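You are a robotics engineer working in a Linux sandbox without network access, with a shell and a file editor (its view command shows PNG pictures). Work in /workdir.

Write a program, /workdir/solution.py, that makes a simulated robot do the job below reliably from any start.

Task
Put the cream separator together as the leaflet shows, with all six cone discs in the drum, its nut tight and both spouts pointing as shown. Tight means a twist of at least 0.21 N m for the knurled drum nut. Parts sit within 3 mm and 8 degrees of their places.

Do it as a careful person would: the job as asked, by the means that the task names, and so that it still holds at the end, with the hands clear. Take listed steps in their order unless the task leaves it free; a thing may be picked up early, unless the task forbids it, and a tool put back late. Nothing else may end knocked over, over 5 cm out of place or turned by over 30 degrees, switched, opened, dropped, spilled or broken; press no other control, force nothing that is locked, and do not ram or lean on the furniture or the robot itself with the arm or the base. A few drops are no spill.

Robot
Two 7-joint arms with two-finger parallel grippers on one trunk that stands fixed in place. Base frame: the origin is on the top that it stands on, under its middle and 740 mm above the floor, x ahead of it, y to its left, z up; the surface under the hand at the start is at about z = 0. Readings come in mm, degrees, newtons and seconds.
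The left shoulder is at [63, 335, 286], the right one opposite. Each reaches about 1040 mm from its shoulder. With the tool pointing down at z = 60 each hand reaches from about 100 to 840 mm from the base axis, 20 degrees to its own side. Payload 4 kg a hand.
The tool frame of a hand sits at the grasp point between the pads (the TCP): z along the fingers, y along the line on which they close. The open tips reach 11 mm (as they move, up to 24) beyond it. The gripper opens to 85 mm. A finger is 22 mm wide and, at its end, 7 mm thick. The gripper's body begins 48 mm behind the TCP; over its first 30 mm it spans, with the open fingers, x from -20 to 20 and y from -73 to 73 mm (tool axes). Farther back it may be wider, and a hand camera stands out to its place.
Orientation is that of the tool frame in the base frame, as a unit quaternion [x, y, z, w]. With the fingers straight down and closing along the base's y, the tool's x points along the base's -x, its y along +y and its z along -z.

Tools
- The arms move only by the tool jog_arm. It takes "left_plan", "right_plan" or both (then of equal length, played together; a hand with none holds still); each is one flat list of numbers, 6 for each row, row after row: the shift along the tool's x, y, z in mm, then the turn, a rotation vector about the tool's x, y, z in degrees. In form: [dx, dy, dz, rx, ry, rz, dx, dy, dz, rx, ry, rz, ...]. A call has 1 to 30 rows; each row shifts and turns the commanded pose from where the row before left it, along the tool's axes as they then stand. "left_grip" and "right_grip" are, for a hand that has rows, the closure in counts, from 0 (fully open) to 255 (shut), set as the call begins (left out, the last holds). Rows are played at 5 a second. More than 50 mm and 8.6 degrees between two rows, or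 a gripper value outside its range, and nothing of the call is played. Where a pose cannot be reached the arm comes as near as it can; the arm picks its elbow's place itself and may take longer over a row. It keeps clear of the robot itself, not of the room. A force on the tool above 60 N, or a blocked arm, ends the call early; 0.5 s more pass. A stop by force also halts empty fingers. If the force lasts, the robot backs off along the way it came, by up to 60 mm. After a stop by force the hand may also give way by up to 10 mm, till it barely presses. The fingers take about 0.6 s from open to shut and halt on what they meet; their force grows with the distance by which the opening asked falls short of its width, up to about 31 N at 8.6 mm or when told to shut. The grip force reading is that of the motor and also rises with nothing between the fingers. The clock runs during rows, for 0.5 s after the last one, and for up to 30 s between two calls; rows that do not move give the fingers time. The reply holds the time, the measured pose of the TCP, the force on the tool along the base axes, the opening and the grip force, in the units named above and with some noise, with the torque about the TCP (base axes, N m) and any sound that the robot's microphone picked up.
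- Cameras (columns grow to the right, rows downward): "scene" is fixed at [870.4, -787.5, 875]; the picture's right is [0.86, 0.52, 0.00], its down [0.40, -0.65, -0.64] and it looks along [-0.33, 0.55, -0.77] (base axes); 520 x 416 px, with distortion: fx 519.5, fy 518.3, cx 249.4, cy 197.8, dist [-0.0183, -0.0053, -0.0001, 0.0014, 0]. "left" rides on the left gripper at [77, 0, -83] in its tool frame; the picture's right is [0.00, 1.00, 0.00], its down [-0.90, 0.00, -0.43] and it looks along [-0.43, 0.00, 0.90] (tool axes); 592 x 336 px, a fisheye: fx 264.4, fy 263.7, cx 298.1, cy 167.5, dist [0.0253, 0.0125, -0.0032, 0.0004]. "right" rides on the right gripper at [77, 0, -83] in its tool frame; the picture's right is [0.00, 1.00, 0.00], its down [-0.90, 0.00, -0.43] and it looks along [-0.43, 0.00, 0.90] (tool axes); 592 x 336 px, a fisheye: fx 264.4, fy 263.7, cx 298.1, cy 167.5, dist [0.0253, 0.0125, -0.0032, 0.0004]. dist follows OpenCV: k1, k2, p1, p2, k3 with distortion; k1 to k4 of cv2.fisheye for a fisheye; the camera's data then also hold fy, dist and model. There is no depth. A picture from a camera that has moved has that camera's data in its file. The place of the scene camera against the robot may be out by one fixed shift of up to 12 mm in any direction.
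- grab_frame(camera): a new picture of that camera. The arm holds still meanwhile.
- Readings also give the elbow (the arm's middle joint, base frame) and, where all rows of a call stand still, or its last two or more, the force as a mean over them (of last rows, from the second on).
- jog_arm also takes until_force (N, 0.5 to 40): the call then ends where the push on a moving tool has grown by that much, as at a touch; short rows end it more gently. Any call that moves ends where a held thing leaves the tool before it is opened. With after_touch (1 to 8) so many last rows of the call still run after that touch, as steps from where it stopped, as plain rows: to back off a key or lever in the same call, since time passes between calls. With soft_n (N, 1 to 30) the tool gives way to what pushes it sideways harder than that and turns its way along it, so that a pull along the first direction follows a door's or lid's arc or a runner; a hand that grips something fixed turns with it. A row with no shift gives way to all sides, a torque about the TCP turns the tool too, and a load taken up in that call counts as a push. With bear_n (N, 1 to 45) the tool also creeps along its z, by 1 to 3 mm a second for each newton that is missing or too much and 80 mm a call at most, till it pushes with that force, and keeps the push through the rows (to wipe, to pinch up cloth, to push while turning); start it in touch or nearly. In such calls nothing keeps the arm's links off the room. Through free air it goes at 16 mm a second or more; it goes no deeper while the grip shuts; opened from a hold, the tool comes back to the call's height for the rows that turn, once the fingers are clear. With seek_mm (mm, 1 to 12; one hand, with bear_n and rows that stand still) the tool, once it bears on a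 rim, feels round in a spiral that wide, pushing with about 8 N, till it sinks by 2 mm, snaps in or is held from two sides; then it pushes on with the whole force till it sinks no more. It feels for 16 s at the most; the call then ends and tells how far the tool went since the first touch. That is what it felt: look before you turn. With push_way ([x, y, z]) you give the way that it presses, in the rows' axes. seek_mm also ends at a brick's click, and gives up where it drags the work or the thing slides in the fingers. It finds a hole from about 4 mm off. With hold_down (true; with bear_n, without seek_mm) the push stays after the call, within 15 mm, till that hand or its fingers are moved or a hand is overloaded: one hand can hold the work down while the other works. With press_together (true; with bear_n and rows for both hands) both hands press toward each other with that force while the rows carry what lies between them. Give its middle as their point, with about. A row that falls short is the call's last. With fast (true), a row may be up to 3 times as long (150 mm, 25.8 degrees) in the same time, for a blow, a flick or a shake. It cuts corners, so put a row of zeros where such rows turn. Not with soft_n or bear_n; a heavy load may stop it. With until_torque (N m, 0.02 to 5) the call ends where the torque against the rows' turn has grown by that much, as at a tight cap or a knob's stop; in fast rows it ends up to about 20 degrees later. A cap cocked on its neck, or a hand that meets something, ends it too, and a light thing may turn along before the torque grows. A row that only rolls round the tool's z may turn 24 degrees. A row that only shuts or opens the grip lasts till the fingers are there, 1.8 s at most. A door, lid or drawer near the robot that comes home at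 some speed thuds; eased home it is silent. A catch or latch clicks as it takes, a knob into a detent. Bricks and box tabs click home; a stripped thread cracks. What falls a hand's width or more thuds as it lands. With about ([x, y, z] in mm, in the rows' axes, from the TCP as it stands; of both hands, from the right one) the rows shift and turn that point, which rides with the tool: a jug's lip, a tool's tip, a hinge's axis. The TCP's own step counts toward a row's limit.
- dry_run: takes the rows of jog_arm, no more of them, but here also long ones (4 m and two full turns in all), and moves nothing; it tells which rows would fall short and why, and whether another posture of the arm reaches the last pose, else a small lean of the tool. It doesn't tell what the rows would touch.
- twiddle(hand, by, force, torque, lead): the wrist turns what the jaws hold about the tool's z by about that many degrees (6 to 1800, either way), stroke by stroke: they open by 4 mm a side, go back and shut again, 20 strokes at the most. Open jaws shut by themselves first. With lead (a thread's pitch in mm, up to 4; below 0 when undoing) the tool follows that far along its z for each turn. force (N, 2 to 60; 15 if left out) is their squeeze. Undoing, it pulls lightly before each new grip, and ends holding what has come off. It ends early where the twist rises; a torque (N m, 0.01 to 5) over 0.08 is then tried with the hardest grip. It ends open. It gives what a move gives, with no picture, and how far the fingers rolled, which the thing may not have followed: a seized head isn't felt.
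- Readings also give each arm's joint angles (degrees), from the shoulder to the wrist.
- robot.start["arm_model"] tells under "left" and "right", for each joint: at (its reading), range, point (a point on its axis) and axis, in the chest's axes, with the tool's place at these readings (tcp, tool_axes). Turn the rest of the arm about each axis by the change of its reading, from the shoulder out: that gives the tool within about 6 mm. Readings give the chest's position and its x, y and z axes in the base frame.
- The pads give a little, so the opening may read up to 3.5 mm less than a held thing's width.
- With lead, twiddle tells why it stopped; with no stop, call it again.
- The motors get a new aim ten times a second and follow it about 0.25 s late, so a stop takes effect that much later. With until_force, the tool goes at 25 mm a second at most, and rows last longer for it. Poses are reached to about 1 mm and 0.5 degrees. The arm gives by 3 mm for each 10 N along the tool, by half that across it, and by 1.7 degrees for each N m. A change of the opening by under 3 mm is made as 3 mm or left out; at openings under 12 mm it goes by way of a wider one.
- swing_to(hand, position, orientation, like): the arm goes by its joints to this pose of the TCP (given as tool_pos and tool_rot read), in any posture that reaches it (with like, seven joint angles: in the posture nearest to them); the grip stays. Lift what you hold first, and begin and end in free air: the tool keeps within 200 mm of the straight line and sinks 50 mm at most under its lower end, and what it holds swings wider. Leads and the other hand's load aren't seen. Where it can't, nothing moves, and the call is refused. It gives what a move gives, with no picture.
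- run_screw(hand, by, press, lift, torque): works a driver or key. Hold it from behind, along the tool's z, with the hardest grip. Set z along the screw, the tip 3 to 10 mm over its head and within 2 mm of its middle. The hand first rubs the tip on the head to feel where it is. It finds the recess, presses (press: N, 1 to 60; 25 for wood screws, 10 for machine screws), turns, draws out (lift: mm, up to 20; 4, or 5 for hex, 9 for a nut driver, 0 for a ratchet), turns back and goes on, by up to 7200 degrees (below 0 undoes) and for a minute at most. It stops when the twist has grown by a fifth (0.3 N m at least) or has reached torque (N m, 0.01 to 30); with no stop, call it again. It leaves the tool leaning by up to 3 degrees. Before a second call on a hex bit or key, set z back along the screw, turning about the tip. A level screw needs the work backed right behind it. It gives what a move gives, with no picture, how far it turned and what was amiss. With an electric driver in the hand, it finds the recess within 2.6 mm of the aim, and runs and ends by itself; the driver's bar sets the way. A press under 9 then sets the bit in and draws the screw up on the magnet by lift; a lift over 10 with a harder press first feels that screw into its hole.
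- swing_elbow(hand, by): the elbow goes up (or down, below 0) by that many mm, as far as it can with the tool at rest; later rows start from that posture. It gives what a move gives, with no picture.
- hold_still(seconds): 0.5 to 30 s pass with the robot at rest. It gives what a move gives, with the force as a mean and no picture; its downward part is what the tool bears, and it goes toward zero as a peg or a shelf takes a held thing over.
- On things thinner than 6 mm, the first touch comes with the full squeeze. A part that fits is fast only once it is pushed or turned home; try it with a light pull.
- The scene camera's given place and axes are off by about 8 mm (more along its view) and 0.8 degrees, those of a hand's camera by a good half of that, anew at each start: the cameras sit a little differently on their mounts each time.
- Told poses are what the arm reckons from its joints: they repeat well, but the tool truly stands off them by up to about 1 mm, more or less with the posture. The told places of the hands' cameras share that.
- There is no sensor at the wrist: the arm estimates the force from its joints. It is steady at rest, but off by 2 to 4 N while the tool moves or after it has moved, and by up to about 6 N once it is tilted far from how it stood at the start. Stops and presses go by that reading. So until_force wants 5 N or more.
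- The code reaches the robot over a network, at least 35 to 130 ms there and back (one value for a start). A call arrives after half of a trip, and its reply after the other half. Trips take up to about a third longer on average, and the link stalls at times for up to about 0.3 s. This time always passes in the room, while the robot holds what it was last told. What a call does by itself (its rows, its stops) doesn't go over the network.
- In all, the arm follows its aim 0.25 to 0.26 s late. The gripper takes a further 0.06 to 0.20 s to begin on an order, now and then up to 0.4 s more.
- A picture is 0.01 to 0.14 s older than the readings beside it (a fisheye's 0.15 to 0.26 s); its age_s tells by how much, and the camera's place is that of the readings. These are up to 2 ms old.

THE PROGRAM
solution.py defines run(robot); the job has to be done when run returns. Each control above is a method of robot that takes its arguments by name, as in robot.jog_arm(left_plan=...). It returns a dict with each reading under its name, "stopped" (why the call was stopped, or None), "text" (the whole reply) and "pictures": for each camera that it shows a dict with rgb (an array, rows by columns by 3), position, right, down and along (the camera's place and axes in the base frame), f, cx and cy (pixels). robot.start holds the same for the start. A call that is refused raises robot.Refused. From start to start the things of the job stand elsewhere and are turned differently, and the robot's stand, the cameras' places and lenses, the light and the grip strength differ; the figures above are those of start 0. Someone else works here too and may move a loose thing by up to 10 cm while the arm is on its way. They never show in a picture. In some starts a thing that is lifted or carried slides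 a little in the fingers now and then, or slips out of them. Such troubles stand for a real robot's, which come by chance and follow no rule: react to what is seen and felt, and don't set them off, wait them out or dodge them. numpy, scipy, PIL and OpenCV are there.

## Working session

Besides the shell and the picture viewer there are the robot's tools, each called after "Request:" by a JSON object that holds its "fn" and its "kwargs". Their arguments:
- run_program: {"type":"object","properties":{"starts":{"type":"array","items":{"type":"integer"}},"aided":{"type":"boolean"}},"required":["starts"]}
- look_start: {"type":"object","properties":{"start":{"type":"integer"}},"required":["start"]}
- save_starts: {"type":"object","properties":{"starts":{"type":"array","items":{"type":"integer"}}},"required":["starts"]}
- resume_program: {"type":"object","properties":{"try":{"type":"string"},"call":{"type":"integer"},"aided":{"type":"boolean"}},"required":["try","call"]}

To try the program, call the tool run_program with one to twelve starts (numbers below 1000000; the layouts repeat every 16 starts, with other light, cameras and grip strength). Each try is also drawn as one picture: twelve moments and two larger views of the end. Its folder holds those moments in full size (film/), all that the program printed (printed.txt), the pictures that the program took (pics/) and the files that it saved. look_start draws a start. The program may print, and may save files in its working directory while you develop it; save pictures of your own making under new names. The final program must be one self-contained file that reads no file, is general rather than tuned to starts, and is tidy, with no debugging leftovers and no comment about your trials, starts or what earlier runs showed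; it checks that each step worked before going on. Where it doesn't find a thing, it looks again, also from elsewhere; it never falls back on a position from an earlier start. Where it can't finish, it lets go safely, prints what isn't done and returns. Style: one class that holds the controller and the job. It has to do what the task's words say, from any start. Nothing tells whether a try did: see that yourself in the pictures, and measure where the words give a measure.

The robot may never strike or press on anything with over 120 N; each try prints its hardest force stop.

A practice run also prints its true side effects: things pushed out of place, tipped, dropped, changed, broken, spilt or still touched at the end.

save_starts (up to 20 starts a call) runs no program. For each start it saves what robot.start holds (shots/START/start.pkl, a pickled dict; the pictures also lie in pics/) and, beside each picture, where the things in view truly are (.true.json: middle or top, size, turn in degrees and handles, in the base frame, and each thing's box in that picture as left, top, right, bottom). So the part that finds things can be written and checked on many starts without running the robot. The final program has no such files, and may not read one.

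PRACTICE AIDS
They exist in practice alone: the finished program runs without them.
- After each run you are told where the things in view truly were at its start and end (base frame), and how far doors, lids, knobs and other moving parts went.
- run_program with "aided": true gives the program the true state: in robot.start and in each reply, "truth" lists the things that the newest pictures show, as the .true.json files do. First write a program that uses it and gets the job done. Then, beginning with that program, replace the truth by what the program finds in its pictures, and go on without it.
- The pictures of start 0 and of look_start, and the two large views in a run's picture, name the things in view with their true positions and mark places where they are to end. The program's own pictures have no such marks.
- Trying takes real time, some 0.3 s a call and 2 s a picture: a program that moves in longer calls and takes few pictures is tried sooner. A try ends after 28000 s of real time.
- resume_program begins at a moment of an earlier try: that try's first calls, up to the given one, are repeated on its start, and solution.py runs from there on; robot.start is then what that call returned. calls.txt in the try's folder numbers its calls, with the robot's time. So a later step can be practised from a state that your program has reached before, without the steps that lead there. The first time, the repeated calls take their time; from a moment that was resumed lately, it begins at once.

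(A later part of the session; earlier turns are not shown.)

```bash
cd /workdir/dev; cat p3b_search.py p3c_fallen.py
```

```text
# ---------------------------------------------------------------------------------- searching

DIRECTIONS = 8
PAINTS = ('red', 'blue', 'yellow', 'black', 'pale')
FLAT, TIPPED = (4, 4, 0.3, 0.03, 0.03, 5), (4, 4, 1.5, 3, 3, 5)
CELL, MAP_CORNER, MAP_SIZE = 2, np.array([130, -760]), (340, 710)


def cells_of(points):
    return tuple(np.clip((points[:, :2] - MAP_CORNER) / CELL + 0.5, 0,
                         np.subtract(MAP_SIZE, 1)).astype(int).T)


def height_map(bodies, margin):
    """The height of the bodies over the table top, each grown sideways by the margin."""
    heights = np.zeros(MAP_SIZE, np.float32)
    for shape, pose in bodies:
        points = apply(pose, skin_of(shape))
        np.maximum.at(heights, cells_of(points), points[:, 2])
    size = 2 * round(margin / CELL) + 1
    return cv2.dilate(heights, cv2.getStructuringElement(cv2.MORPH_ELLIPSE, (size, size)))


def headroom(heights, tool, points):
    """How far the points, which ride with the tool, stay above everything beneath them."""
    points = apply(tool, points)
    return (points[:, 2] - heights[cells_of(points)]).min()


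def tones(image):
    """Redness, blueness and brightness on a scale that the exposure only shifts."""
    red, green, blue = np.moveaxis(np.log(image + 8), -1, 0)
    return np.stack([red - green, blue - green, (red + green + blue) / 3], -1)


def paint_shares(view, colours):
    """How much these colours look like each of the paints, against the wood round them."""
    red, blue, bright = np.moveaxis(tones(colours) - view.wood, -1, 0)
    shares = [np.minimum(red - 0.08, blue + red + 0.05 - 0.15) / 0.15,
              np.minimum(blue - 0.15, -red - 0.1) / 0.1,
              np.minimum((-blue - 0.08) / 0.15, (0.15 - red) / 0.1),
              np.minimum((-bright - 0.45) / 0.4, (0.4 - np.abs(red)) / 0.2),
              np.minimum(blue - 0.04, 0.02 - red) / 0.07 * (bright > -0.1) * (red > -0.2)]
    return np.clip(shares, 0, 1)


def open_pixels(view, bodies):
    """Which pixels show neither the camera's own hand nor one of the bodies."""
    mask = np.ones(view.image.shape[:2], np.uint8)
    for group, margin in ((view.hand_bodies, 11), (bodies, 5)):
        for shape, pose in group:
            for piece in shape:
                pixels = project(view, apply(pose, skin_of([piece])[::3])).astype(np.int32)
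                cv2.fillConvexPoly(mask, cv2.convexHull(pixels), 0)
        mask = cv2.erode(mask, np.ones((margin, margin), np.uint8))
    return mask


def layers_of(views, bodies):
    """A function that gives, for a height, maps of the edges and paints that would lie there.

    The bodies are known already, and are left out.
    """
    xs, ys = (corner + CELL * np.arange(size) for corner, size in zip(MAP_CORNER, MAP_SIZE))
    masks = [open_pixels(view, bodies) for view in views]
    angles = np.arange(DIRECTIONS)[:, None, None] * np.float32(2 * np.pi / DIRECTIONS)

    @functools.cache
    def layer(height):
        total = np.zeros((DIRECTIONS + len(PAINTS), len(xs), len(ys)), np.float32)
        weights = np.full(total.shape[1:], 0.01, np.float32)
        for view, mask in zip(views, masks):
            near = slice(*np.searchsorted(ys, view.pose[1, 3] + np.array([-330, 330])))
            if near.stop - near.start < 3:
                continue
            points = np.stack(np.meshgrid(xs, ys[near], [height], indexing='ij'), -1)[:, :, 0]
            pixels = project(view, points)
            weight = unit(view.pose[:3, 3] - points)[..., 2] ** 4
            weight *= in_picture(view, pixels) * sample(mask, pixels)
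            plan = sample(view.image, pixels)
            gx, gy = (cv2.Sobel(plan, -1, 1 - k, k, scale=1 / 8) for k in (1, 0))
            xx, yy, xy = ((a * b).sum(2) for a, b in ((gx, gx), (gy, gy), (gx, gy)))
            across = np.sqrt(np.abs((xx + yy) / 2 + (xx - yy) / 2 * np.cos(angles) + xy * np.sin(angles)))
            excess = np.maximum(across - np.roll(across, DIRECTIONS // 2, axis=0), 0) ** 2
            edges = [e - cv2.blur(e, (11, 11)) for e in excess / (excess + 8 ** 2)]
            total[:, :, near] += weight * np.concatenate([edges, paint_shares(view, plan)])
            weights[:, near] += weight
        return (total / weights * 100).astype(np.int8)

    return layer


def painted(shape, pose, eye, others=()):
    """Points on a shape's coloured faces that the eye sees, and the numbers of their paints."""
    points, paints = [np.zeros((0, 3))], []
    for piece in shape:
        if piece.paint in PAINTS:
            spots, normals = surface(piece, pose, 150)
            spots = spots[(unit(eye - spots) * normals).sum(1) > 0.3]
            points.append(spots[~hidden(spots, eye, [(shape, pose), *others])][:25])
            paints += [PAINTS.index(piece.paint)] * len(points[-1])
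    return np.vstack(points), np.array(paints, int)


def candidates(layer, shape, attitudes, free, count=8):
    """The likeliest poses of a shape in the free cells of the map.

    Each attitude is a pose at the origin and the yaws by which it is tried.
    """
    rows, columns = MAP_SIZE
    best, which, poses = np.full(MAP_SIZE, -1, np.float32), np.zeros(MAP_SIZE, int), []
    for rest, yaws in attitudes:
        eye = apply(rest, shape[0].middle) + 3000 * Z
        edges, directions = (
            np.vstack([a[::len(a) // 70 + 1] for a in arrays])
            for arrays in zip(*(outline([piece], rest, eye, [(shape, rest)]) for piece in shape)))
        spots, paints = painted(shape, rest, eye)
        for yaw in yaws:
            normals = np.round((bearing(directions.T) + yaw + 90) / 180 * DIRECTIONS).astype(int)
            score = np.zeros(MAP_SIZE, np.float32)
            for points, maps, weight in ((edges, normals % DIRECTIONS, 1),
                                         (spots, paints + DIRECTIONS, 0.2)):
                total = np.zeros(MAP_SIZE, np.int16)
                cells = np.round(apply(turn(Z * yaw), points) / (CELL, CELL, 5)).astype(int)
                for (i, j, level), k in zip(cells, maps):
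                    part = layer(5 * level)[k, max(i, 0):rows + min(i, 0), max(j, 0):columns + min(j, 0)]
                    total[max(-i, 0):rows - max(i, 0), max(-j, 0):columns - max(j, 0)] += part
                score += total * np.float32(weight / max(len(points), 1))
            which[score > best] = len(poses)
            best = np.maximum(best, score)
            poses.append(turn(Z * yaw) @ rest)
    best[~free] = -1
    for _ in range(count):
        row, column = (int(c) for c in np.unravel_index(best.argmax(), MAP_SIZE))
        yield shift(*(MAP_CORNER + (row * CELL, column * CELL)), 0) @ poses[which[row, column]]
        cv2.circle(best, (column, row), 10, -1, -1)


def paint_match(views, shape, pose, others=()):
    """The share of a shape's coloured faces that show their paint in the views."""
    shares = []
    for view in views:
        points, paints = painted(shape, pose, view.pose[:3, 3], [*others, *view.hand_bodies])
        pixels = project(view, points)
        seen = in_picture(view, pixels)
        if seen.any():
            colours = sample(view.image, pixels[None, seen])[0]
            shares += list(paint_shares(view, colours)[paints[seen], np.arange(seen.sum())])
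    return np.mean(shares) if shares else 0.0


def own_up(pose):
    """The direction of that axis of a thing which points upward."""
    axis = np.abs(pose[2, :3]).argmax()
    return pose[:3, axis] * np.sign(pose[2, axis])


def resting(kind, pose, floor=0):
    return raised(pose, floor - apply(pose, skin_of(SHAPES[kind]))[:, 2].min())


def attitudes(kind):
    """The ways in which a thing may stand on the table or on a board, as candidates wants them."""
    level, all_round = np.eye(4), range(0, 360, 6)
    if kind in FIXTURES:
        return [(level, all_round if kind == 'stand' else np.arange(-15, 15.1, 1.5))]
    if kind == 'crank' or 'spout' in kind:
        return [(resting(kind, turn(X * 90 * (kind == 'crank')), floor), all_round) for floor in (0, 10)]
    skin = skin_of(SHAPES[kind])
    foot = np.hypot(*skin[skin[:, 2] < 0.1, :2].T).max()
    tilts = np.degrees(np.arcsin(np.minimum(10 / foot / np.array([2.6, 1.8, 1.25]), 0.55)))
    return [*((resting(kind, level, floor), [0]) for floor in (0, 10)),
            *((resting(kind, turn(Y * tilt)), range(0, 360, 45)) for tilt in tilts)]


def rests(shape, pose, ground):
    """The ways in which a shape can rest about there: as given, level, or over a board's edge."""
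    skin = skin_of(shape)
    pivot = apply(pose, skin.mean(0))

    def lowered(attitude):
        return raised(attitude, -headroom(ground, attitude, skin))

    level = lowered(turn(swing(own_up(pose), Z), pivot) @ pose)
    found = [pose] + [level] * bool(np.abs(level - pose).max() > 0.6 or is_tipped(pose))
    points = apply(level, skin)
    borne = points[:, 2] < ground[cells_of(points)] + 6
    if points[:, 2].min() > 0.5 and not ground[cells_of(points)].all():
        away = unit((pivot - points[borne].mean(0)) * (1, 1, 0))
        for tilt in range(2, 40, 2):
            tipped = lowered(turn(np.cross(Z, away) * tilt, pivot) @ level)
            if apply(tipped, skin)[:, 2].min() < 0.5:
                return [*found, tipped]
    return found


def is_tipped(pose):
    return angle_between(own_up(pose), Z) > 1


def nearest_views(views, pose, count=2):
    return sorted(views, key=lambda view: norm((view.pose - pose)[:2, 3]))[:count]


def other_attitudes(views, kind, guess, others):
    """The three likeliest poses of a thing about where a guess has it, in whatever attitude."""
    shape, offsets = SHAPES[kind], grid((15, 1.5), (15, 1.5), (0, 1))
    middle = skin_of(shape).mean(0)
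    poses = [turn(Z * yaw) @ rest for rest, yaws in attitudes(kind) for yaw in yaws]
    poses = [shift((apply(guess, middle) - apply(pose, middle)) * (1, 1, 0)) @ pose for pose in poses]
    poses = sorted(poses, key=lambda pose: norm(rotation_vector(inverse(guess) @ pose)))[:26]
    scores = np.array([slide(nearest_views(views, guess), shape, pose, offsets, others) for pose in poses])
    return [shift(offsets[scores[k].argmax()]) @ poses[k] for k in np.argsort(-scores.max(1))[:3]]


def best_of(*fits):
    return max(fits, key=lambda fit: fit[1])


def ranked(fits):
    return sorted(fits, key=lambda fit: -fit[1])


def rated(views, shape, pose, spread, others, reaches=(4, 3, 2)):
    """The refined pose, and a score that counts its paints as well as its edges."""
    pose, score = refine(views, shape, pose, spread, others, reaches)
    return pose, score + 0.2 * paint_match(views, shape, pose, others)


def best_fit(views, kind, guesses, ground, others):
    """The pose near one of the guesses in which a thing fits the views best, and its score."""
    shape, fits = SHAPES[kind], []
    for guess in guesses:
        nearest = nearest_views(views, guess)
        for pose in [guess] if kind in FIXTURES else rests(shape, guess, ground):
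            tipped = is_tipped(pose)
            pose, score = rated(nearest, shape, pose, TIPPED if tipped else FLAT, others)
            if tipped:
                beneath = ground[cells_of(apply(pose, skin_of(shape) * 1.15))]
                score -= 0.03 if np.ptp(beneath) > 5 else 0.1
            fits.append((pose, score))
    return best_of(*fits)


def nudged(views, shape, pose, others, offsets, turns=((0, 0, 0),)):
    """The best of the poses that one of the turns about its origin and one of the offsets give."""
    poses = [turn(vector, pose[:3, 3]) @ pose for vector in turns]
    scores = np.array([slide(views, shape, turned, offsets, others) for turned in poses])
    which, where = np.unravel_index(scores.argmax(), scores.shape)
    return shift(offsets[where]) @ poses[which]


def aimed(views, kind, pose, others):
    """A spout's pose, turned about its axis so that its pipe fits best, and how well that shows."""
    body, piece = SHAPES[kind]
    others, near = [([body], pose), *others], grid((1.5, 0.75), (1.5, 0.75), (0, 1))

    def merit(turned):
        return (slide(views, [piece], turned, near, others).max()
                + paint_match(views, [piece], turned, others))

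    pose = max((pose @ turn(Z * yaw) for yaw in range(0, 360, 3)), key=merit)
    pose, score = refine(views, [piece], pose, (0.1, 0.1, 0.5, 0.1, 0.1, 3), others, (4, 3, 2), pose)
    share = paint_match(views, [piece], pose, others)
    return pose, score + 0.2 * share if share > 0.18 else share


# ---------------------------------------------------------------------------------- fallen parts

TILTS_AT_REST = {'crank': (90, -90), 'drum bottom': (0, 30, 108), 'sealing ring': (0, 22),
                 'cone disc': (0, 35, 126, 150, 180), 'drum hood': (0, 90, 126, 180),
                 'drum nut': (0, 90), 'float': (0, 20, 134), 'milk tank': (0, 20, 61, 180),
                 'tap': (85,)}
REVERSIBLE = ('sealing ring', 'drum nut')
ANYHOW = (5, 5, 4, 10, 10, 10)


def main_body(kind):
    """A part's shape without a pipe, if it has one."""
    return SHAPES[kind][:1] if 'spout' in kind else SHAPES[kind]


def middle_of(kind, pose):
    return apply(pose, skin_of(main_body(kind)).mean(0))


def fallen_attitudes(kind):
    """The ways in which a part may lie after a fall, as candidates wants them."""
    spacing = 6 if kind in ('crank', 'drum bottom', 'tap') else 15
    centred = shift(-middle_of(kind, np.eye(4)))
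    return [(resting(kind, turn(X * tilt) @ centred, floor), range(0, 360, spacing if tilt % 180 else 360))
            for tilt in TILTS_AT_REST.get(kind, (0, 20, 90, 160, 180)) for floor in (0, 10)]


def all_attitudes(kind):
    """Attitudes of a part whose axis points evenly in all directions."""
    if kind == 'crank':
        return [turn(Z * yaw) @ turn(X * side) for side in (90, -90) for yaw in range(0, 360, 6)]
    heights = np.linspace(1, -1, 200)[:101 if kind in REVERSIBLE else None]
    return [turn(swing(Z, np.sqrt(1 - z * z) * heading(137.5 * k) + z * Z)) for k, z in enumerate(heights)]


def softened(view):
    gradients = [1.8 * cv2.GaussianBlur(gradient, (0, 0), 1.5) for gradient in view.gradients]
    return SimpleNamespace(**{**vars(view), 'gradients': gradients})


def rough_poses(views, kind, place, extent, supports):
    """For each attitude, where a part fits best near a place when it lies on one of the height maps."""
    shape, views, fits = main_body(kind), [softened(view) for view in views], []
    skin = np.random.default_rng(0).permutation(skin_of(shape))[:250]
    across = grid(*[(extent, 2 if extent < 15 else 3)] * 2, (0, 1))
    for attitude in all_attitudes(kind):
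        pose = shift(place * (1, 1, 0)) @ attitude @ shift(-skin.mean(0))
        points = (apply(pose, skin) + across[:, None]).reshape(-1, 3)
        lifts = [(heights[cells_of(points)] - points[:, 2]).reshape(len(across), -1).max(1).round()
                 for heights in supports]
        offsets = np.unique(np.vstack([across + np.outer(lift, Z) for lift in lifts]), axis=0)
        level = Z * np.median(offsets[:, 2])
        scores = slide(views, shape, shift(level) @ pose, offsets - level)
        fits.append((shift(offsets[scores.argmax()]) @ pose, scores.max()))
    return [pose for pose, _ in ranked(fits)]


def credibility(views, shape, pose, others):
    """From 0, for a pose that the views don't cover or that is a known twin's, to 1."""
    for other, place in others:
        least = 2.3 if place[2, 3] > 100 else 10
        if other is shape and norm((pose - place)[:3, 3]) < least:
            return 0
    shares = [len(traced(view, shape, pose, others)[0]) / len(outline(shape, pose, view.pose[:3, 3])[0])
              for view in views]
    return min(1.7 * np.mean(shares), 1)


def showing_through(views, shape, pose, others):
    """How clearly the outlines of known bodies show where a part in this pose would cover them."""
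    strengths = [np.zeros(40)]
    for view, (other, place) in itertools.product(views, others):
        if norm((place - pose)[:2, 3]) < 150:
            edges = edges_near(view, other, place, 1, [body for body in others if body[1] is not place])
            if edges:
                covered = hidden(edges.points, view.pose[:3, 3], [(shape, pose)])
                strengths.append(edges.strength.max(1)[covered])
    return np.concatenate(strengths).mean()


def fit_anyhow(views, kind, place, extent, supports, others):
    """The pose near a place, in whatever attitude, in which a part fits the views best, and its score."""
    def fitted(shape, poses, reaches):
        skin, fits = skin_of(shape)[::3], []
        for pose in poses:
            pose, score = rated(views, shape, pose, ANYHOW, others, reaches)
            sunk = -max(headroom(heights, pose, skin) for heights in supports)
            fits.append((pose, score * credibility(views, shape, pose, others) - 0.04 * max(sunk - 2.5, 0)))
        return ranked(fits)

    body = main_body(kind)
    flip = turn(X * 180, Z * skin_of(body)[:, 2].max() / 2)
    fits = fitted(body, rough_poses(views, kind, place, extent, supports)[:24], (6, 4, 3))
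    poses = [pose for pose, _ in fits[:4]]
    fits = fitted(body, poses + [pose @ flip for pose in poses[:2]], (4, 3, 2))
    if 'spout' in kind:
        fits = fitted(SHAPES[kind], [aimed(views[:2], kind, pose, others)[0] for pose, _ in fits], (3, 2))
    pose, score = fits[0]
    return pose @ flip if kind in REVERSIBLE and pose[2, 2] < 0 else pose, score
```

```bash
cd /workdir/dev; cat x_debug.py; cat r_all.py e21.py build.sh res.sh lg.sh lh.sh ed.py; cat t31.py t13.py
```

```text
import pickle, time as _time, traceback, sys
np.set_printoptions(suppress=True, linewidth=200, precision=2)
def fmt(p): return f'{p[:3,3].round(1)} z{(p[:3,2][:2]*57.3).round(1)} yaw {bearing(p[:3,0]):.1f}'
class Spy:
    """counts calls, logs the unusual lines of replies"""
    def __init__(s, robot, n=0): s.r, s.n, s.start, s.Refused = robot, n, robot.start, robot.Refused; s.truth = {}; s.last = robot.start
    def __getattr__(s, name):
        def call(**kw):
            try: L = getattr(s.r, name)(**kw)
            finally: s.n += 1
            s.last = L
            extra = [l for l in L['text'].split('\n') if l and not l.startswith(('left_', 'right_', 'chest', 'time', 'truth', 'hardest', 'stops so')) and 'joints allow' not in l]
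            if extra and name != 'grab_frame': print(f'   ![{s.n}]', ' | '.join(extra).replace('the force on the tool changed by as much as was asked; the commanded pose now lies on the row\'s line, as far along as the tool got', 'touch')[:420])
            return L
        return call
_best_fit = best_fit
def best_fit(views, kind, *a):
    p, sc = _best_fit(views, kind, *a); print(f'  fit {kind} {sc:.2f}', fmt(p)); return p, sc
_fit_anyhow = fit_anyhow
def fit_anyhow(views, kind, place, extent, *a):
    p, sc = _fit_anyhow(views, kind, place, extent, *a); print(f'  anyhow e{extent} {sc:.2f}', middle_of(kind, p).round(), f'tilt {tilt_of(p):.0f}', flush=True); return p, sc
class Dev(Assembler):
    tag = ''
    def look(s):
        v = super().look(); L = s.robot.last; hand = s.hand
        s.pname = f'p{s.robot.n:04d}_{hand[0]}_{s.tag}'.replace(' ', '_')
        pickle.dump(dict(pic=L['pictures'][hand], hand=hand, truth=L.get('truth'), read={k: x for k, x in s.state.items() if k not in ('pictures', 'truth')}, world=s.world()), open(s.pname + '.pkl', 'wb'))
        return v
    def world(s): return {k: x for k, x in vars(s).items() if k not in ('robot', 'state', 'view', 'fitted')} | {'count': len(s.fitted)}
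    def snap(s, name):
        pickle.dump(s.world(), open(f'snap{s.robot.n}.pkl', 'wb')); print(f'== snap {s.robot.n} t={s.state["time"]} cpu={_time.process_time():.0f} {name}', flush=True)
    def restore(s, f):
        vars(s).update(pickle.load(open(f, 'rb'))); s.tried = []; s.lost = getattr(s, 'lost', None); [vars(t).setdefault('fallen', False) for t in s.things]; s.fitted = LEAFLET[:s.count]; s.robot.n = int(f.split('snap')[-1][:-4])
    def show(s, tag=''):
        L = s.state; h = s.hand
        print(f'  {tag} {h[0]} pos', L[h + '_tool_pos'], 'open', L[h + '_opening'], L[h + '_finger_force'], 'q', [int(x) for x in L[h + '_joint angles']], 'elb', round(L[h + '_elbow'][2] - elbow_for(h, s.tool(h))[0][2]), 'n', s.robot.n)
    def tru(s, name, near=None):
        T = [t for t in s.robot.last.get('truth') or [] if name in t['name'] and (name != 'float' or t['name'] == name)]
        if near is not None: T = sorted(T, key=lambda t: np.linalg.norm(np.array(t['centre']) - near))[:1]
        return [f"T{t['centre']} y{t['yaw']} t{t['tilt']} z{t['foot_top_z']}" for t in T]
    def calibrate_camera(s):
        r = super().calibrate_camera(); d = inverse(MOUNT) @ s.mount[s.hand]; print(f'  cal {s.hand} {r:.2f}', d[:3, 3], rotation_vector(d), fmt(s.stand), s.tru('stand')); return r
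    def survey(s): s.tag = 'survey'; super().survey(); s.snap('survey')
    def plan(s, step, thing):
        p = super().plan(step, thing); print(*((f'  plan {p.hand} merit {p.merit:.1f} wide {p.wide:.0f} grip {p.grip.width}/{p.grip.tips} lean {lean_of(p.grasp):.0f}', fmt(thing.pose @ p.grasp)) if p else ['  NO PLAN'])); return p
    def locate(s, thing):
        try: r = super().locate(thing); print(f'  moved {r:.1f}', end=''); return r
        finally: print('  loc', s.pname, s.tru(thing.kind, thing.pose[:3, 3]))
    def pick(s, step): super().pick(step); s.show('picked')
    def unfold(s): s.show('unfold'); super().unfold(); s.show('unfolded')
    def sight_load(s, view, sw):
        a = s.load.held; r = super().sight_load(view, sw); d = s.load.held @ inverse(a)
        print(f'  held {r:.2f} d', (s.load.held - a)[:3, 3].round(1), rotation_vector(d).round(1), 'open', s.opening(), s.pname, s.tru(s.load.kind, s.tool()[:3, 3]), (view.tool @ s.load.held)[:3, 3].round(1)); return r
    def sight_machine(s, view, others):
        b = s.stand; r = super().sight_machine(view, others); print(f'  stand {r:.2f} d', (s.stand - b)[:3, 3].round(1), f'yaw {bearing(s.stand[:3,0]):.1f}', s.tru('stand')); return r
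    def push(s, goal, way, force):
        r = super().push(goal, way, force); print(f'  push short {r:.1f} off', (s.tool() - goal)[:3, 3].round(1), 'F', s.state[s.hand + '_force'], 'n', s.robot.n); return r
    def lift_ring(s, step):
        o = s.opening()
        try: super().lift_ring(step)
        finally: print('  ring', o, s.opening(), s.pname, s.tru('ring'))
    def sight_seated(s, step, height=0):
        r = super().sight_seated(step, height); seat = s.stand @ step.seat
        print(f'  check {LAST[0]:.2f}', fmt(inverse(seat) @ r), f'misfit {misfit(step, inverse(s.stand) @ r):.1f}', s.pname, s.tru(step.kind, seat[:3, 3] + 8 * Z)); return r
    def meeting(s, *a):
        p = super().meeting(*a)
        if s.load: print(*((f'  meeting {p.hand} merit {p.merit:.1f} wide {p.wide:.0f} grip {p.grip.width} lean {lean_of(p.grasp):.0f} tilts {lean_of(p.pose @ inverse(a[3])):.0f} {lean_of(p.pose @ p.grasp):.0f}',) if p else ['  NO MEETING']))
        return p
    def sight_offered(s, thing, views):
        a = thing.pose; s.show('offered')
        with s.other_hand(): s.show('taker')
        r = super().sight_offered(thing, views); print(f'  offered {r:.2f} d', (thing.pose - a)[:3, 3].round(1), rotation_vector(thing.pose @ inverse(a)).round(1), s.pname, s.tru(thing.kind, a[:3, 3]), middle_of(thing.kind, thing.pose).round(1)); return r
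    def hand_over(s, plan): super().hand_over(plan); s.show('handed')
    def examine(s, *a):
        p, sc = super().examine(*a); print(f'  examined {sc:.2f}', s.pname); return p, sc
    def drag(s, thing): print('  DRAG', len(list(s.ways_to_drag(thing)))); super().drag(thing); s.show('dragged')
    def set_fingers(s, o):
        super().set_fingers(o)
        if o == 0 and s.tag != 'drum nut': print('  shut', s.opening())
    def set_down(s, step, for_good=False): print('  SET DOWN'); super().set_down(step, for_good)
    def place_for_load(s, step, for_good):
        p = super().place_for_load(step, for_good); print('  place', fmt(p), f'tilt {tilt_of(p):.0f} tool', fmt(p @ inverse(s.load.held))); return p
    def hunt(s, step, place):
        print('  HUNT', place.round()); p = super().hunt(step, place); print('  found', fmt(p), f'tilt {tilt_of(p):.0f}', s.tru(step.kind, p[:3, 3])); return p
    def fit(s, step):
        s.tag = step.kind; print('--', len(s.fitted), step.kind); super().fit(step); s.snap(step.kind)
    def recover(s, attempt):
        s.show('trouble'); print('   ', s.tru(s.tag, s.tool()[:3, 3])); s.snap('trouble'); super().recover(attempt)
LAST = [0]; _refine = refine
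def refine(*a):
    r = _refine(*a); LAST[0] = r[1]; return r
def guarded(f, b):
    out = sys.stdout; sys.stdout = open('log.txt', 'w'); msg = 'finished'
    try: f()
    except Exception as e: traceback.print_exc(file=sys.stdout); msg = repr(e)[:200]; b.snap('error')
    sys.stdout.close(); sys.stdout = out
    print(len(b.fitted), 'fitted;', msg, '; t', b.state['time'], [l.strip().split(': ')[-1][4:50] for l in open('log.txt') if l.startswith(('Trying', 'Giving'))])
def run(robot):
    b = Dev(Spy(robot)); guarded(b.run, b)
class Dropper(Dev):
    plan_drop = None
    def drop(s, why):
        s.plan_drop = None; s.play([np.zeros(6)] * 5, min(s.opening() + 14, 85.3))
        print('  DROP', why, s.load.kind, (s.tool() @ s.load.held)[:3, 3].round()); raise RuntimeError('the part was dropped on purpose')
    def move(s, *goals, **o):
        d = s.plan_drop
        if d and s.load and d[0] == 'carry' and o.get('step') == 49:
            super().move(*goals[:max(1, int(np.ceil(d[1] * len(goals))))], **o); s.drop('carry')
        if d and s.load and d[0] == 'lower' and o.get('until_force') and s.load.grip.to_seat and norm((goals[0] - s.stand)[:2, 3]) < 120 and s.tool()[2, 3] > 60:
            a = s.tool(); super().move(shift((goals[0] - a)[:3, 3] * d[1] * 0.4 + s.rng.normal(0, 1.2, 3)) @ a, step=5); s.drop('lower')
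        return super().move(*goals, **o)
    def fit(s, step):
        if s.current is not step:
            s.current = step; s.plan_drop = ('carry', s.rng.uniform(0.1, 1.0)) if s.rng.uniform() < 0.65 else ('lower', s.rng.uniform())
        super().fit(step)
    def assemble(s):
        try: super().assemble()
        except LookupError as e:
            if s.current.kind != 'crank' or s.load: raise
            print('Giving up: crank skipped', e); del LEAFLET[0]; s.lost = s.released = None; super().assemble()
def run(robot):
    b = Dropper(Spy(robot)); b.current = None
    b.rng = np.random.default_rng(int(abs(robot.start['right_joint angles'][0] * 1000 + robot.start['pictures']['scene']['f'] * 100)))
    LEAFLET[:] = [LEAFLET[k] for k in SUBSETS[int(b.rng.integers(len(SUBSETS)))]]
    guarded(b.run, b)
SUBSETS = [(0, 1, 2, 3, 4, 5, 9, 10), (11, 12, 13, 14, 15, 16)]
#!/bin/bash
cd /workdir/dev; cat p1_geom.py p2_shapes.py p3_vision.py p3b_search.py p3c_fallen.py p4_arm.py p5_job.py "$@" > ../solution.py; python3 -c "import ast;ast.parse(open('../solution.py').read())"
#!/bin/bash
# res.sh RUN SNAP : build a resume program
cd /workdir/dev; sed "s#SNAP#/workdir/runs/$1/snap$2.pkl#" r_res.py > /tmp/r_res.py; ./build.sh x_debug.py /tmp/r_res.py
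#!/bin/bash
# lg.sh RUN PATTERN [max lines] : the log of those steps
awk -v p="$2" '/^-- /{on=($0 ~ p)} on' /workdir/runs/$1/log.txt | sed 's/  */ /g; s/\[ /[/g; s/ \]/]/g; s/\.0\([],]\)/\1/g' | grep -v "^ stand 0\.[5-9]\|^== snap.*trouble" | cut -c1-${4:-230} | head -${3:-40}
#!/bin/bash
# lh.sh RUN PATTERN [first] [count] : the rescue story of those steps
./lg.sh $1 "$2" 1000 400 | grep -v "unfold\|^ fit\|^ push\|^ moved\|^ \[\]\|anyhow\|^--\|^ picked\|^ trouble\|SET DOWN\|HUNT\|^ shut\|^ stand\|^Trying again: the part was\|another grip" | sed "s/p0[0-9]*_[lr]_[a-z_]*//; s/merit //; s/ wide [0-9]*//; s/\.[0-9]\b//g; s/ yaw / y/g; s/\[\.\]//" | tail -n +${3:-1} | head -${4:-30} | cut -c1-170
def sub(f, a, b, n=1):
    s = open(f).read(); assert s.count(a) >= 1, (f, a[:60]); assert n != 1 or s.count(a) == 1, (f, a[:60], s.count(a)); open(f, 'w').write(s.replace(a, b))
def between(f, a, b, new):
    s = open(f).read(); assert s.count(a) == 1, (a, s.count(a)); i = s.index(a); j = s.index(b, i); open(f, 'w').write(s[:i] + new + s[j:])
exec(open('/workdir/dev/pv.py').read().split("if __name__")[0])
ims=[]
for a in sys.argv[1:]:
    run,n=a.split(':'); f=find(run,n); v,b=pload(f)
    kind=b.load.kind
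    if kind in [s.kind for s in LEAFLET[11:]] and b.count<7: b.fitted=LEAFLET[11:11+b.count]
    vars(b.load).update(unseen=0,gone=False); b.robot=SimpleNamespace(last={'truth':v.truth}); b.pname=v.name
    before=v.tool@b.load.held
    try: b.sight_load(v,b.load.grip.swivel if b.load.grip.to_seat else 4)
    except RuntimeError as e: print(e)
    i1=draw(v,[(SHAPES[kind],before)],cols=[(0,255,255)],s=1.55); i2=draw(v,[(SHAPES[kind],v.tool@b.load.held)],cols=[(255,0,255)],s=1.55)
    ims.append(np.hstack([i1,i2]))
pack(ims,'/workdir/v/a.png')
"""offline: planning on stored worlds"""
import sys, time
from sv import *
exec(open('p5_job.py').read())
for s in map(int,sys.argv[1:]):
    b=Assembler(SimpleNamespace(start={})); b.stand,b.things=pickle.load(open(f'world{s}.pkl','rb')); [setattr(t,'fallen',False) for t in b.things]; t0=time.time(); out=[]
    for st in LEAFLET:
        th=b.known(st.kind)
        try:
            p=b.plan(st,th); t=th.pose@p.grasp; lean=angle_between(p.grasp[:3,2],-Z)
            out.append(f"{st.kind.split()[-1][:4] if 'spout' not in st.kind else st.kind[:4]}:{p.hand[0]}{p.merit:.0f}"+(f"/l{lean:.0f}" if lean>1 and st.kind not in('crank','milk tank') else '')+(f"/w{p.wide-p.grip.width:.0f}" if p.wide<min(p.grip.width+17,85) else '')+('/LIP' if p.grip.width>79 else ''))
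            b.hand=p.hand
        except AttributeError as e: out.append(st.kind.upper()+'!!!')
        b.forget(th); b.fitted.append(st)
    print(s,b.stand[:2,3].round(),' '.join(out),round(time.time()-t0))
```

```bash
cd /workdir/dev; export OMP_NUM_THREADS=1 OPENBLAS_NUM_THREADS=1; cat pv.py; cat t30.py; python3 t31.py 043_start85:166 043_start93:86 043_start93:474 043_start89:486 043_start90:181 043_start89:114 045_start96:318 045_start96:363 037_start49:378 043_start87:127 043_start88:321 2>&1 | cut -c1-220
```

```text
"""pv.py run n1 n2 ...: saved pictures with the program's belief at that time (before the fit)"""
import sys, glob, pickle, os
exec(''.join(open('/workdir/dev/'+f).read() for f in ('p1_geom.py','p2_shapes.py','p3_vision.py','p3b_search.py','p3c_fallen.py','p4_arm.py','p5_job.py','x_debug.py')))
from prof import pack
def pload(f, mounts=None):
    d=pickle.load(open(f,'rb')); b=Dev.__new__(Dev); vars(b).update(d['world']); h=d['hand']; b.state=d['read']; b.fitted=LEAFLET[:b.count]
    tool=told_pose(d['pic'])@inverse(MOUNT); tool[:3,3]=d['read'][h+'_tool_pos']
    v=make_view(d['pic'],tool@(mounts or b.mount)[h],tool,d['read'][h+'_opening']); v.rgb=d['pic']['rgb']; v.name=os.path.basename(f)[:-4]; v.hand=h; v.truth=d['truth']
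    return v,b
def draw(v,bodies,crop=(148,20,448,320),s=2.1,cols=None):
    im=cv2.resize(v.rgb[crop[1]:crop[3],crop[0]:crop[2]],None,fx=s,fy=s,interpolation=cv2.INTER_CUBIC)
    for i,(sh,p) in enumerate(bodies):
        px=traced(v,sh,p,[b for j,b in enumerate(bodies) if j!=i and b[0][0].size<150])[1]
        for u in ((px-crop[:2]+0.5)*s-0.5): cv2.circle(im,tuple(np.round(u*8).astype(int)),7,(cols[i] if cols else (0,255,0)),-1,cv2.LINE_AA,3)
    cv2.putText(im,v.name,(2,14),0,0.5,(0,0,255),2); return im
def belief(v,b):
    B=b.bodies(); c=[(0,255,0)]*len(B)
    if b.load: B.append((SHAPES[b.load.kind],v.tool@b.load.held)); c.append((0,255,255))
    return B,c
def find(run,n): return glob.glob(f'/workdir/runs/{run}/p{int(n):04d}_*.pkl')[0]
def survey_of(run):
    """the first tour's views with calibrated mounts, and the world after the survey"""
    snaps=sorted(glob.glob(f'/workdir/runs/{run}/snap*.pkl'),key=lambda f:int(f.split('snap')[-1][:-4]))
    b=Assembler(SimpleNamespace(start={})); vars(b).update(pickle.load(open(snaps[0],'rb'))); b.fitted=[]
    return [pload(f,b.mount)[0] for f in sorted(glob.glob(f'/workdir/runs/{run}/p*.pkl'))[:7]],b
if __name__=='__main__':
    run=sys.argv[1]; ims=[]; full='full' in sys.argv; raw='raw' in sys.argv
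    for a in sys.argv[2:]:
        if a in('full','raw'): continue
        if ':' in a: run,a=a.split(':')
        v,b=pload(find(run,a)); B,c=belief(v,b)
        ims.append(draw(v,[] if raw else B,cols=c,**(dict(crop=(0,0,592,336),s=1.06) if full else {})))
    pack(ims,'/workdir/v/a.png')
import re,glob,numpy as np
from collections import defaultdict
S=defaultdict(list)
for f in sorted(glob.glob('/workdir/runs/0[34]*/log.txt')):
    if int(f.split('/')[-2][:3])<35: continue
    for l in open(f):
        m=re.match(r'\s+held ([\d.]+) d \[(.*?)\] \[(.*?)\] open ([\d.]+) (p\d+)_._(\w+)',l)
        if m:
            d=np.array(m[2].split(),float); r=np.array(m[3].split(),float); S[m[6]].append(float(m[1]))
            if np.linalg.norm(d)>4 or np.linalg.norm(r)>7: print(f.split('/')[-2].replace('_start',''),m[5],m[6][:10],m[1],d,r,m[4])
for k,v in S.items(): print(k,len(v),np.percentile(v,[0,5,50,95]).round(2))
  held 0.42 d [ 8.6 -0.2 -9.7] [ 0.2 -0.6  0.3] open 7.6 p0166_r_cream_spout ['T[480.0, 268.0, 78.0] y101.0 t89 z[3.0, 153.0]'] [498.7 253.7  84.8]
  held 0.36 d [ 13.9  -0.6 -14.5] [ 0.6  5.5 -0.4] open 8.0 p0086_r_skim_milk_spout ['T[269.0, -61.0, 73.0] y-64.0 t87 z[-6.0, 151.0]'] [ 266.  -103.9   77.3]
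  held 0.38 d [ 12.8  -0.4 -13. ] [0.2 1.8 0.5] open 7.7 p0474_r_cream_spout ['T[333.0, -117.0, 69.0] y7.0 t90 z[-6.0, 143.0]'] [ 318.4 -132.3   75.8]
  held 0.32 d [ 11.9  -1.  -13.9] [ 0.  -0.3 -0. ] open 21.9 p0486_r_tap [] [ 529.7 -182.7  292.5]
  held 0.36 d [ 5.7  0.2 -8.2] [-0.1 -6.2  0. ] open 8.4 p0181_r_float_chamber ['T[344.0, -78.0, 75.0] y-19.0 t89 z[24.0, 126.0]'] [342.8 -95.6  77.1]
  held 0.40 d [-11.1   0.8   1.7] [ 1.6 -5.7 -2.8] open 11.1 p0114_r_skim_milk_spout ['T[338.0, -112.0, 68.0] y-153.0 t92 z[-14.0, 149.0]'] [ 330.1 -158.    82.9]
  held 0.40 d [-3.9 -0.7 13. ] [ -0.1 -31.9  -0.2] open 8.6 p0318_r_tap [] [ 517.3 -322.1   33.8]
  held 0.42 d [-10.7  -0.1  12.8] [0.  0.5 0. ] open 21.6 p0363_r_tap [] [ 530.5 -180.   265.9]
  held 0.55 d [0.1 0.3 7.5] [ 0.1  4.2 -0. ] open 11.2 p0378_r_float ['T[551.0, -84.0, 264.0] y-117.0 t0 z[250.0, 278.0]'] [551.2 -83.5 247.7]
  held 0.58 d [-1.7 -0.1  5.5] [-0.3 -3.4 -0. ] open 56.1 p0127_r_sealing_ring ['T[522.0, -86.0, 208.0] y103.0 t2 z[205.0, 211.0]'] [519.8 -86.7 203.7]
  held 0.50 d [-1.   0.1  4.9] [0.  1.  0.1] open 45.2 p0321_l_cone_disc [] [ 408.8 -157.7   44.7]
```

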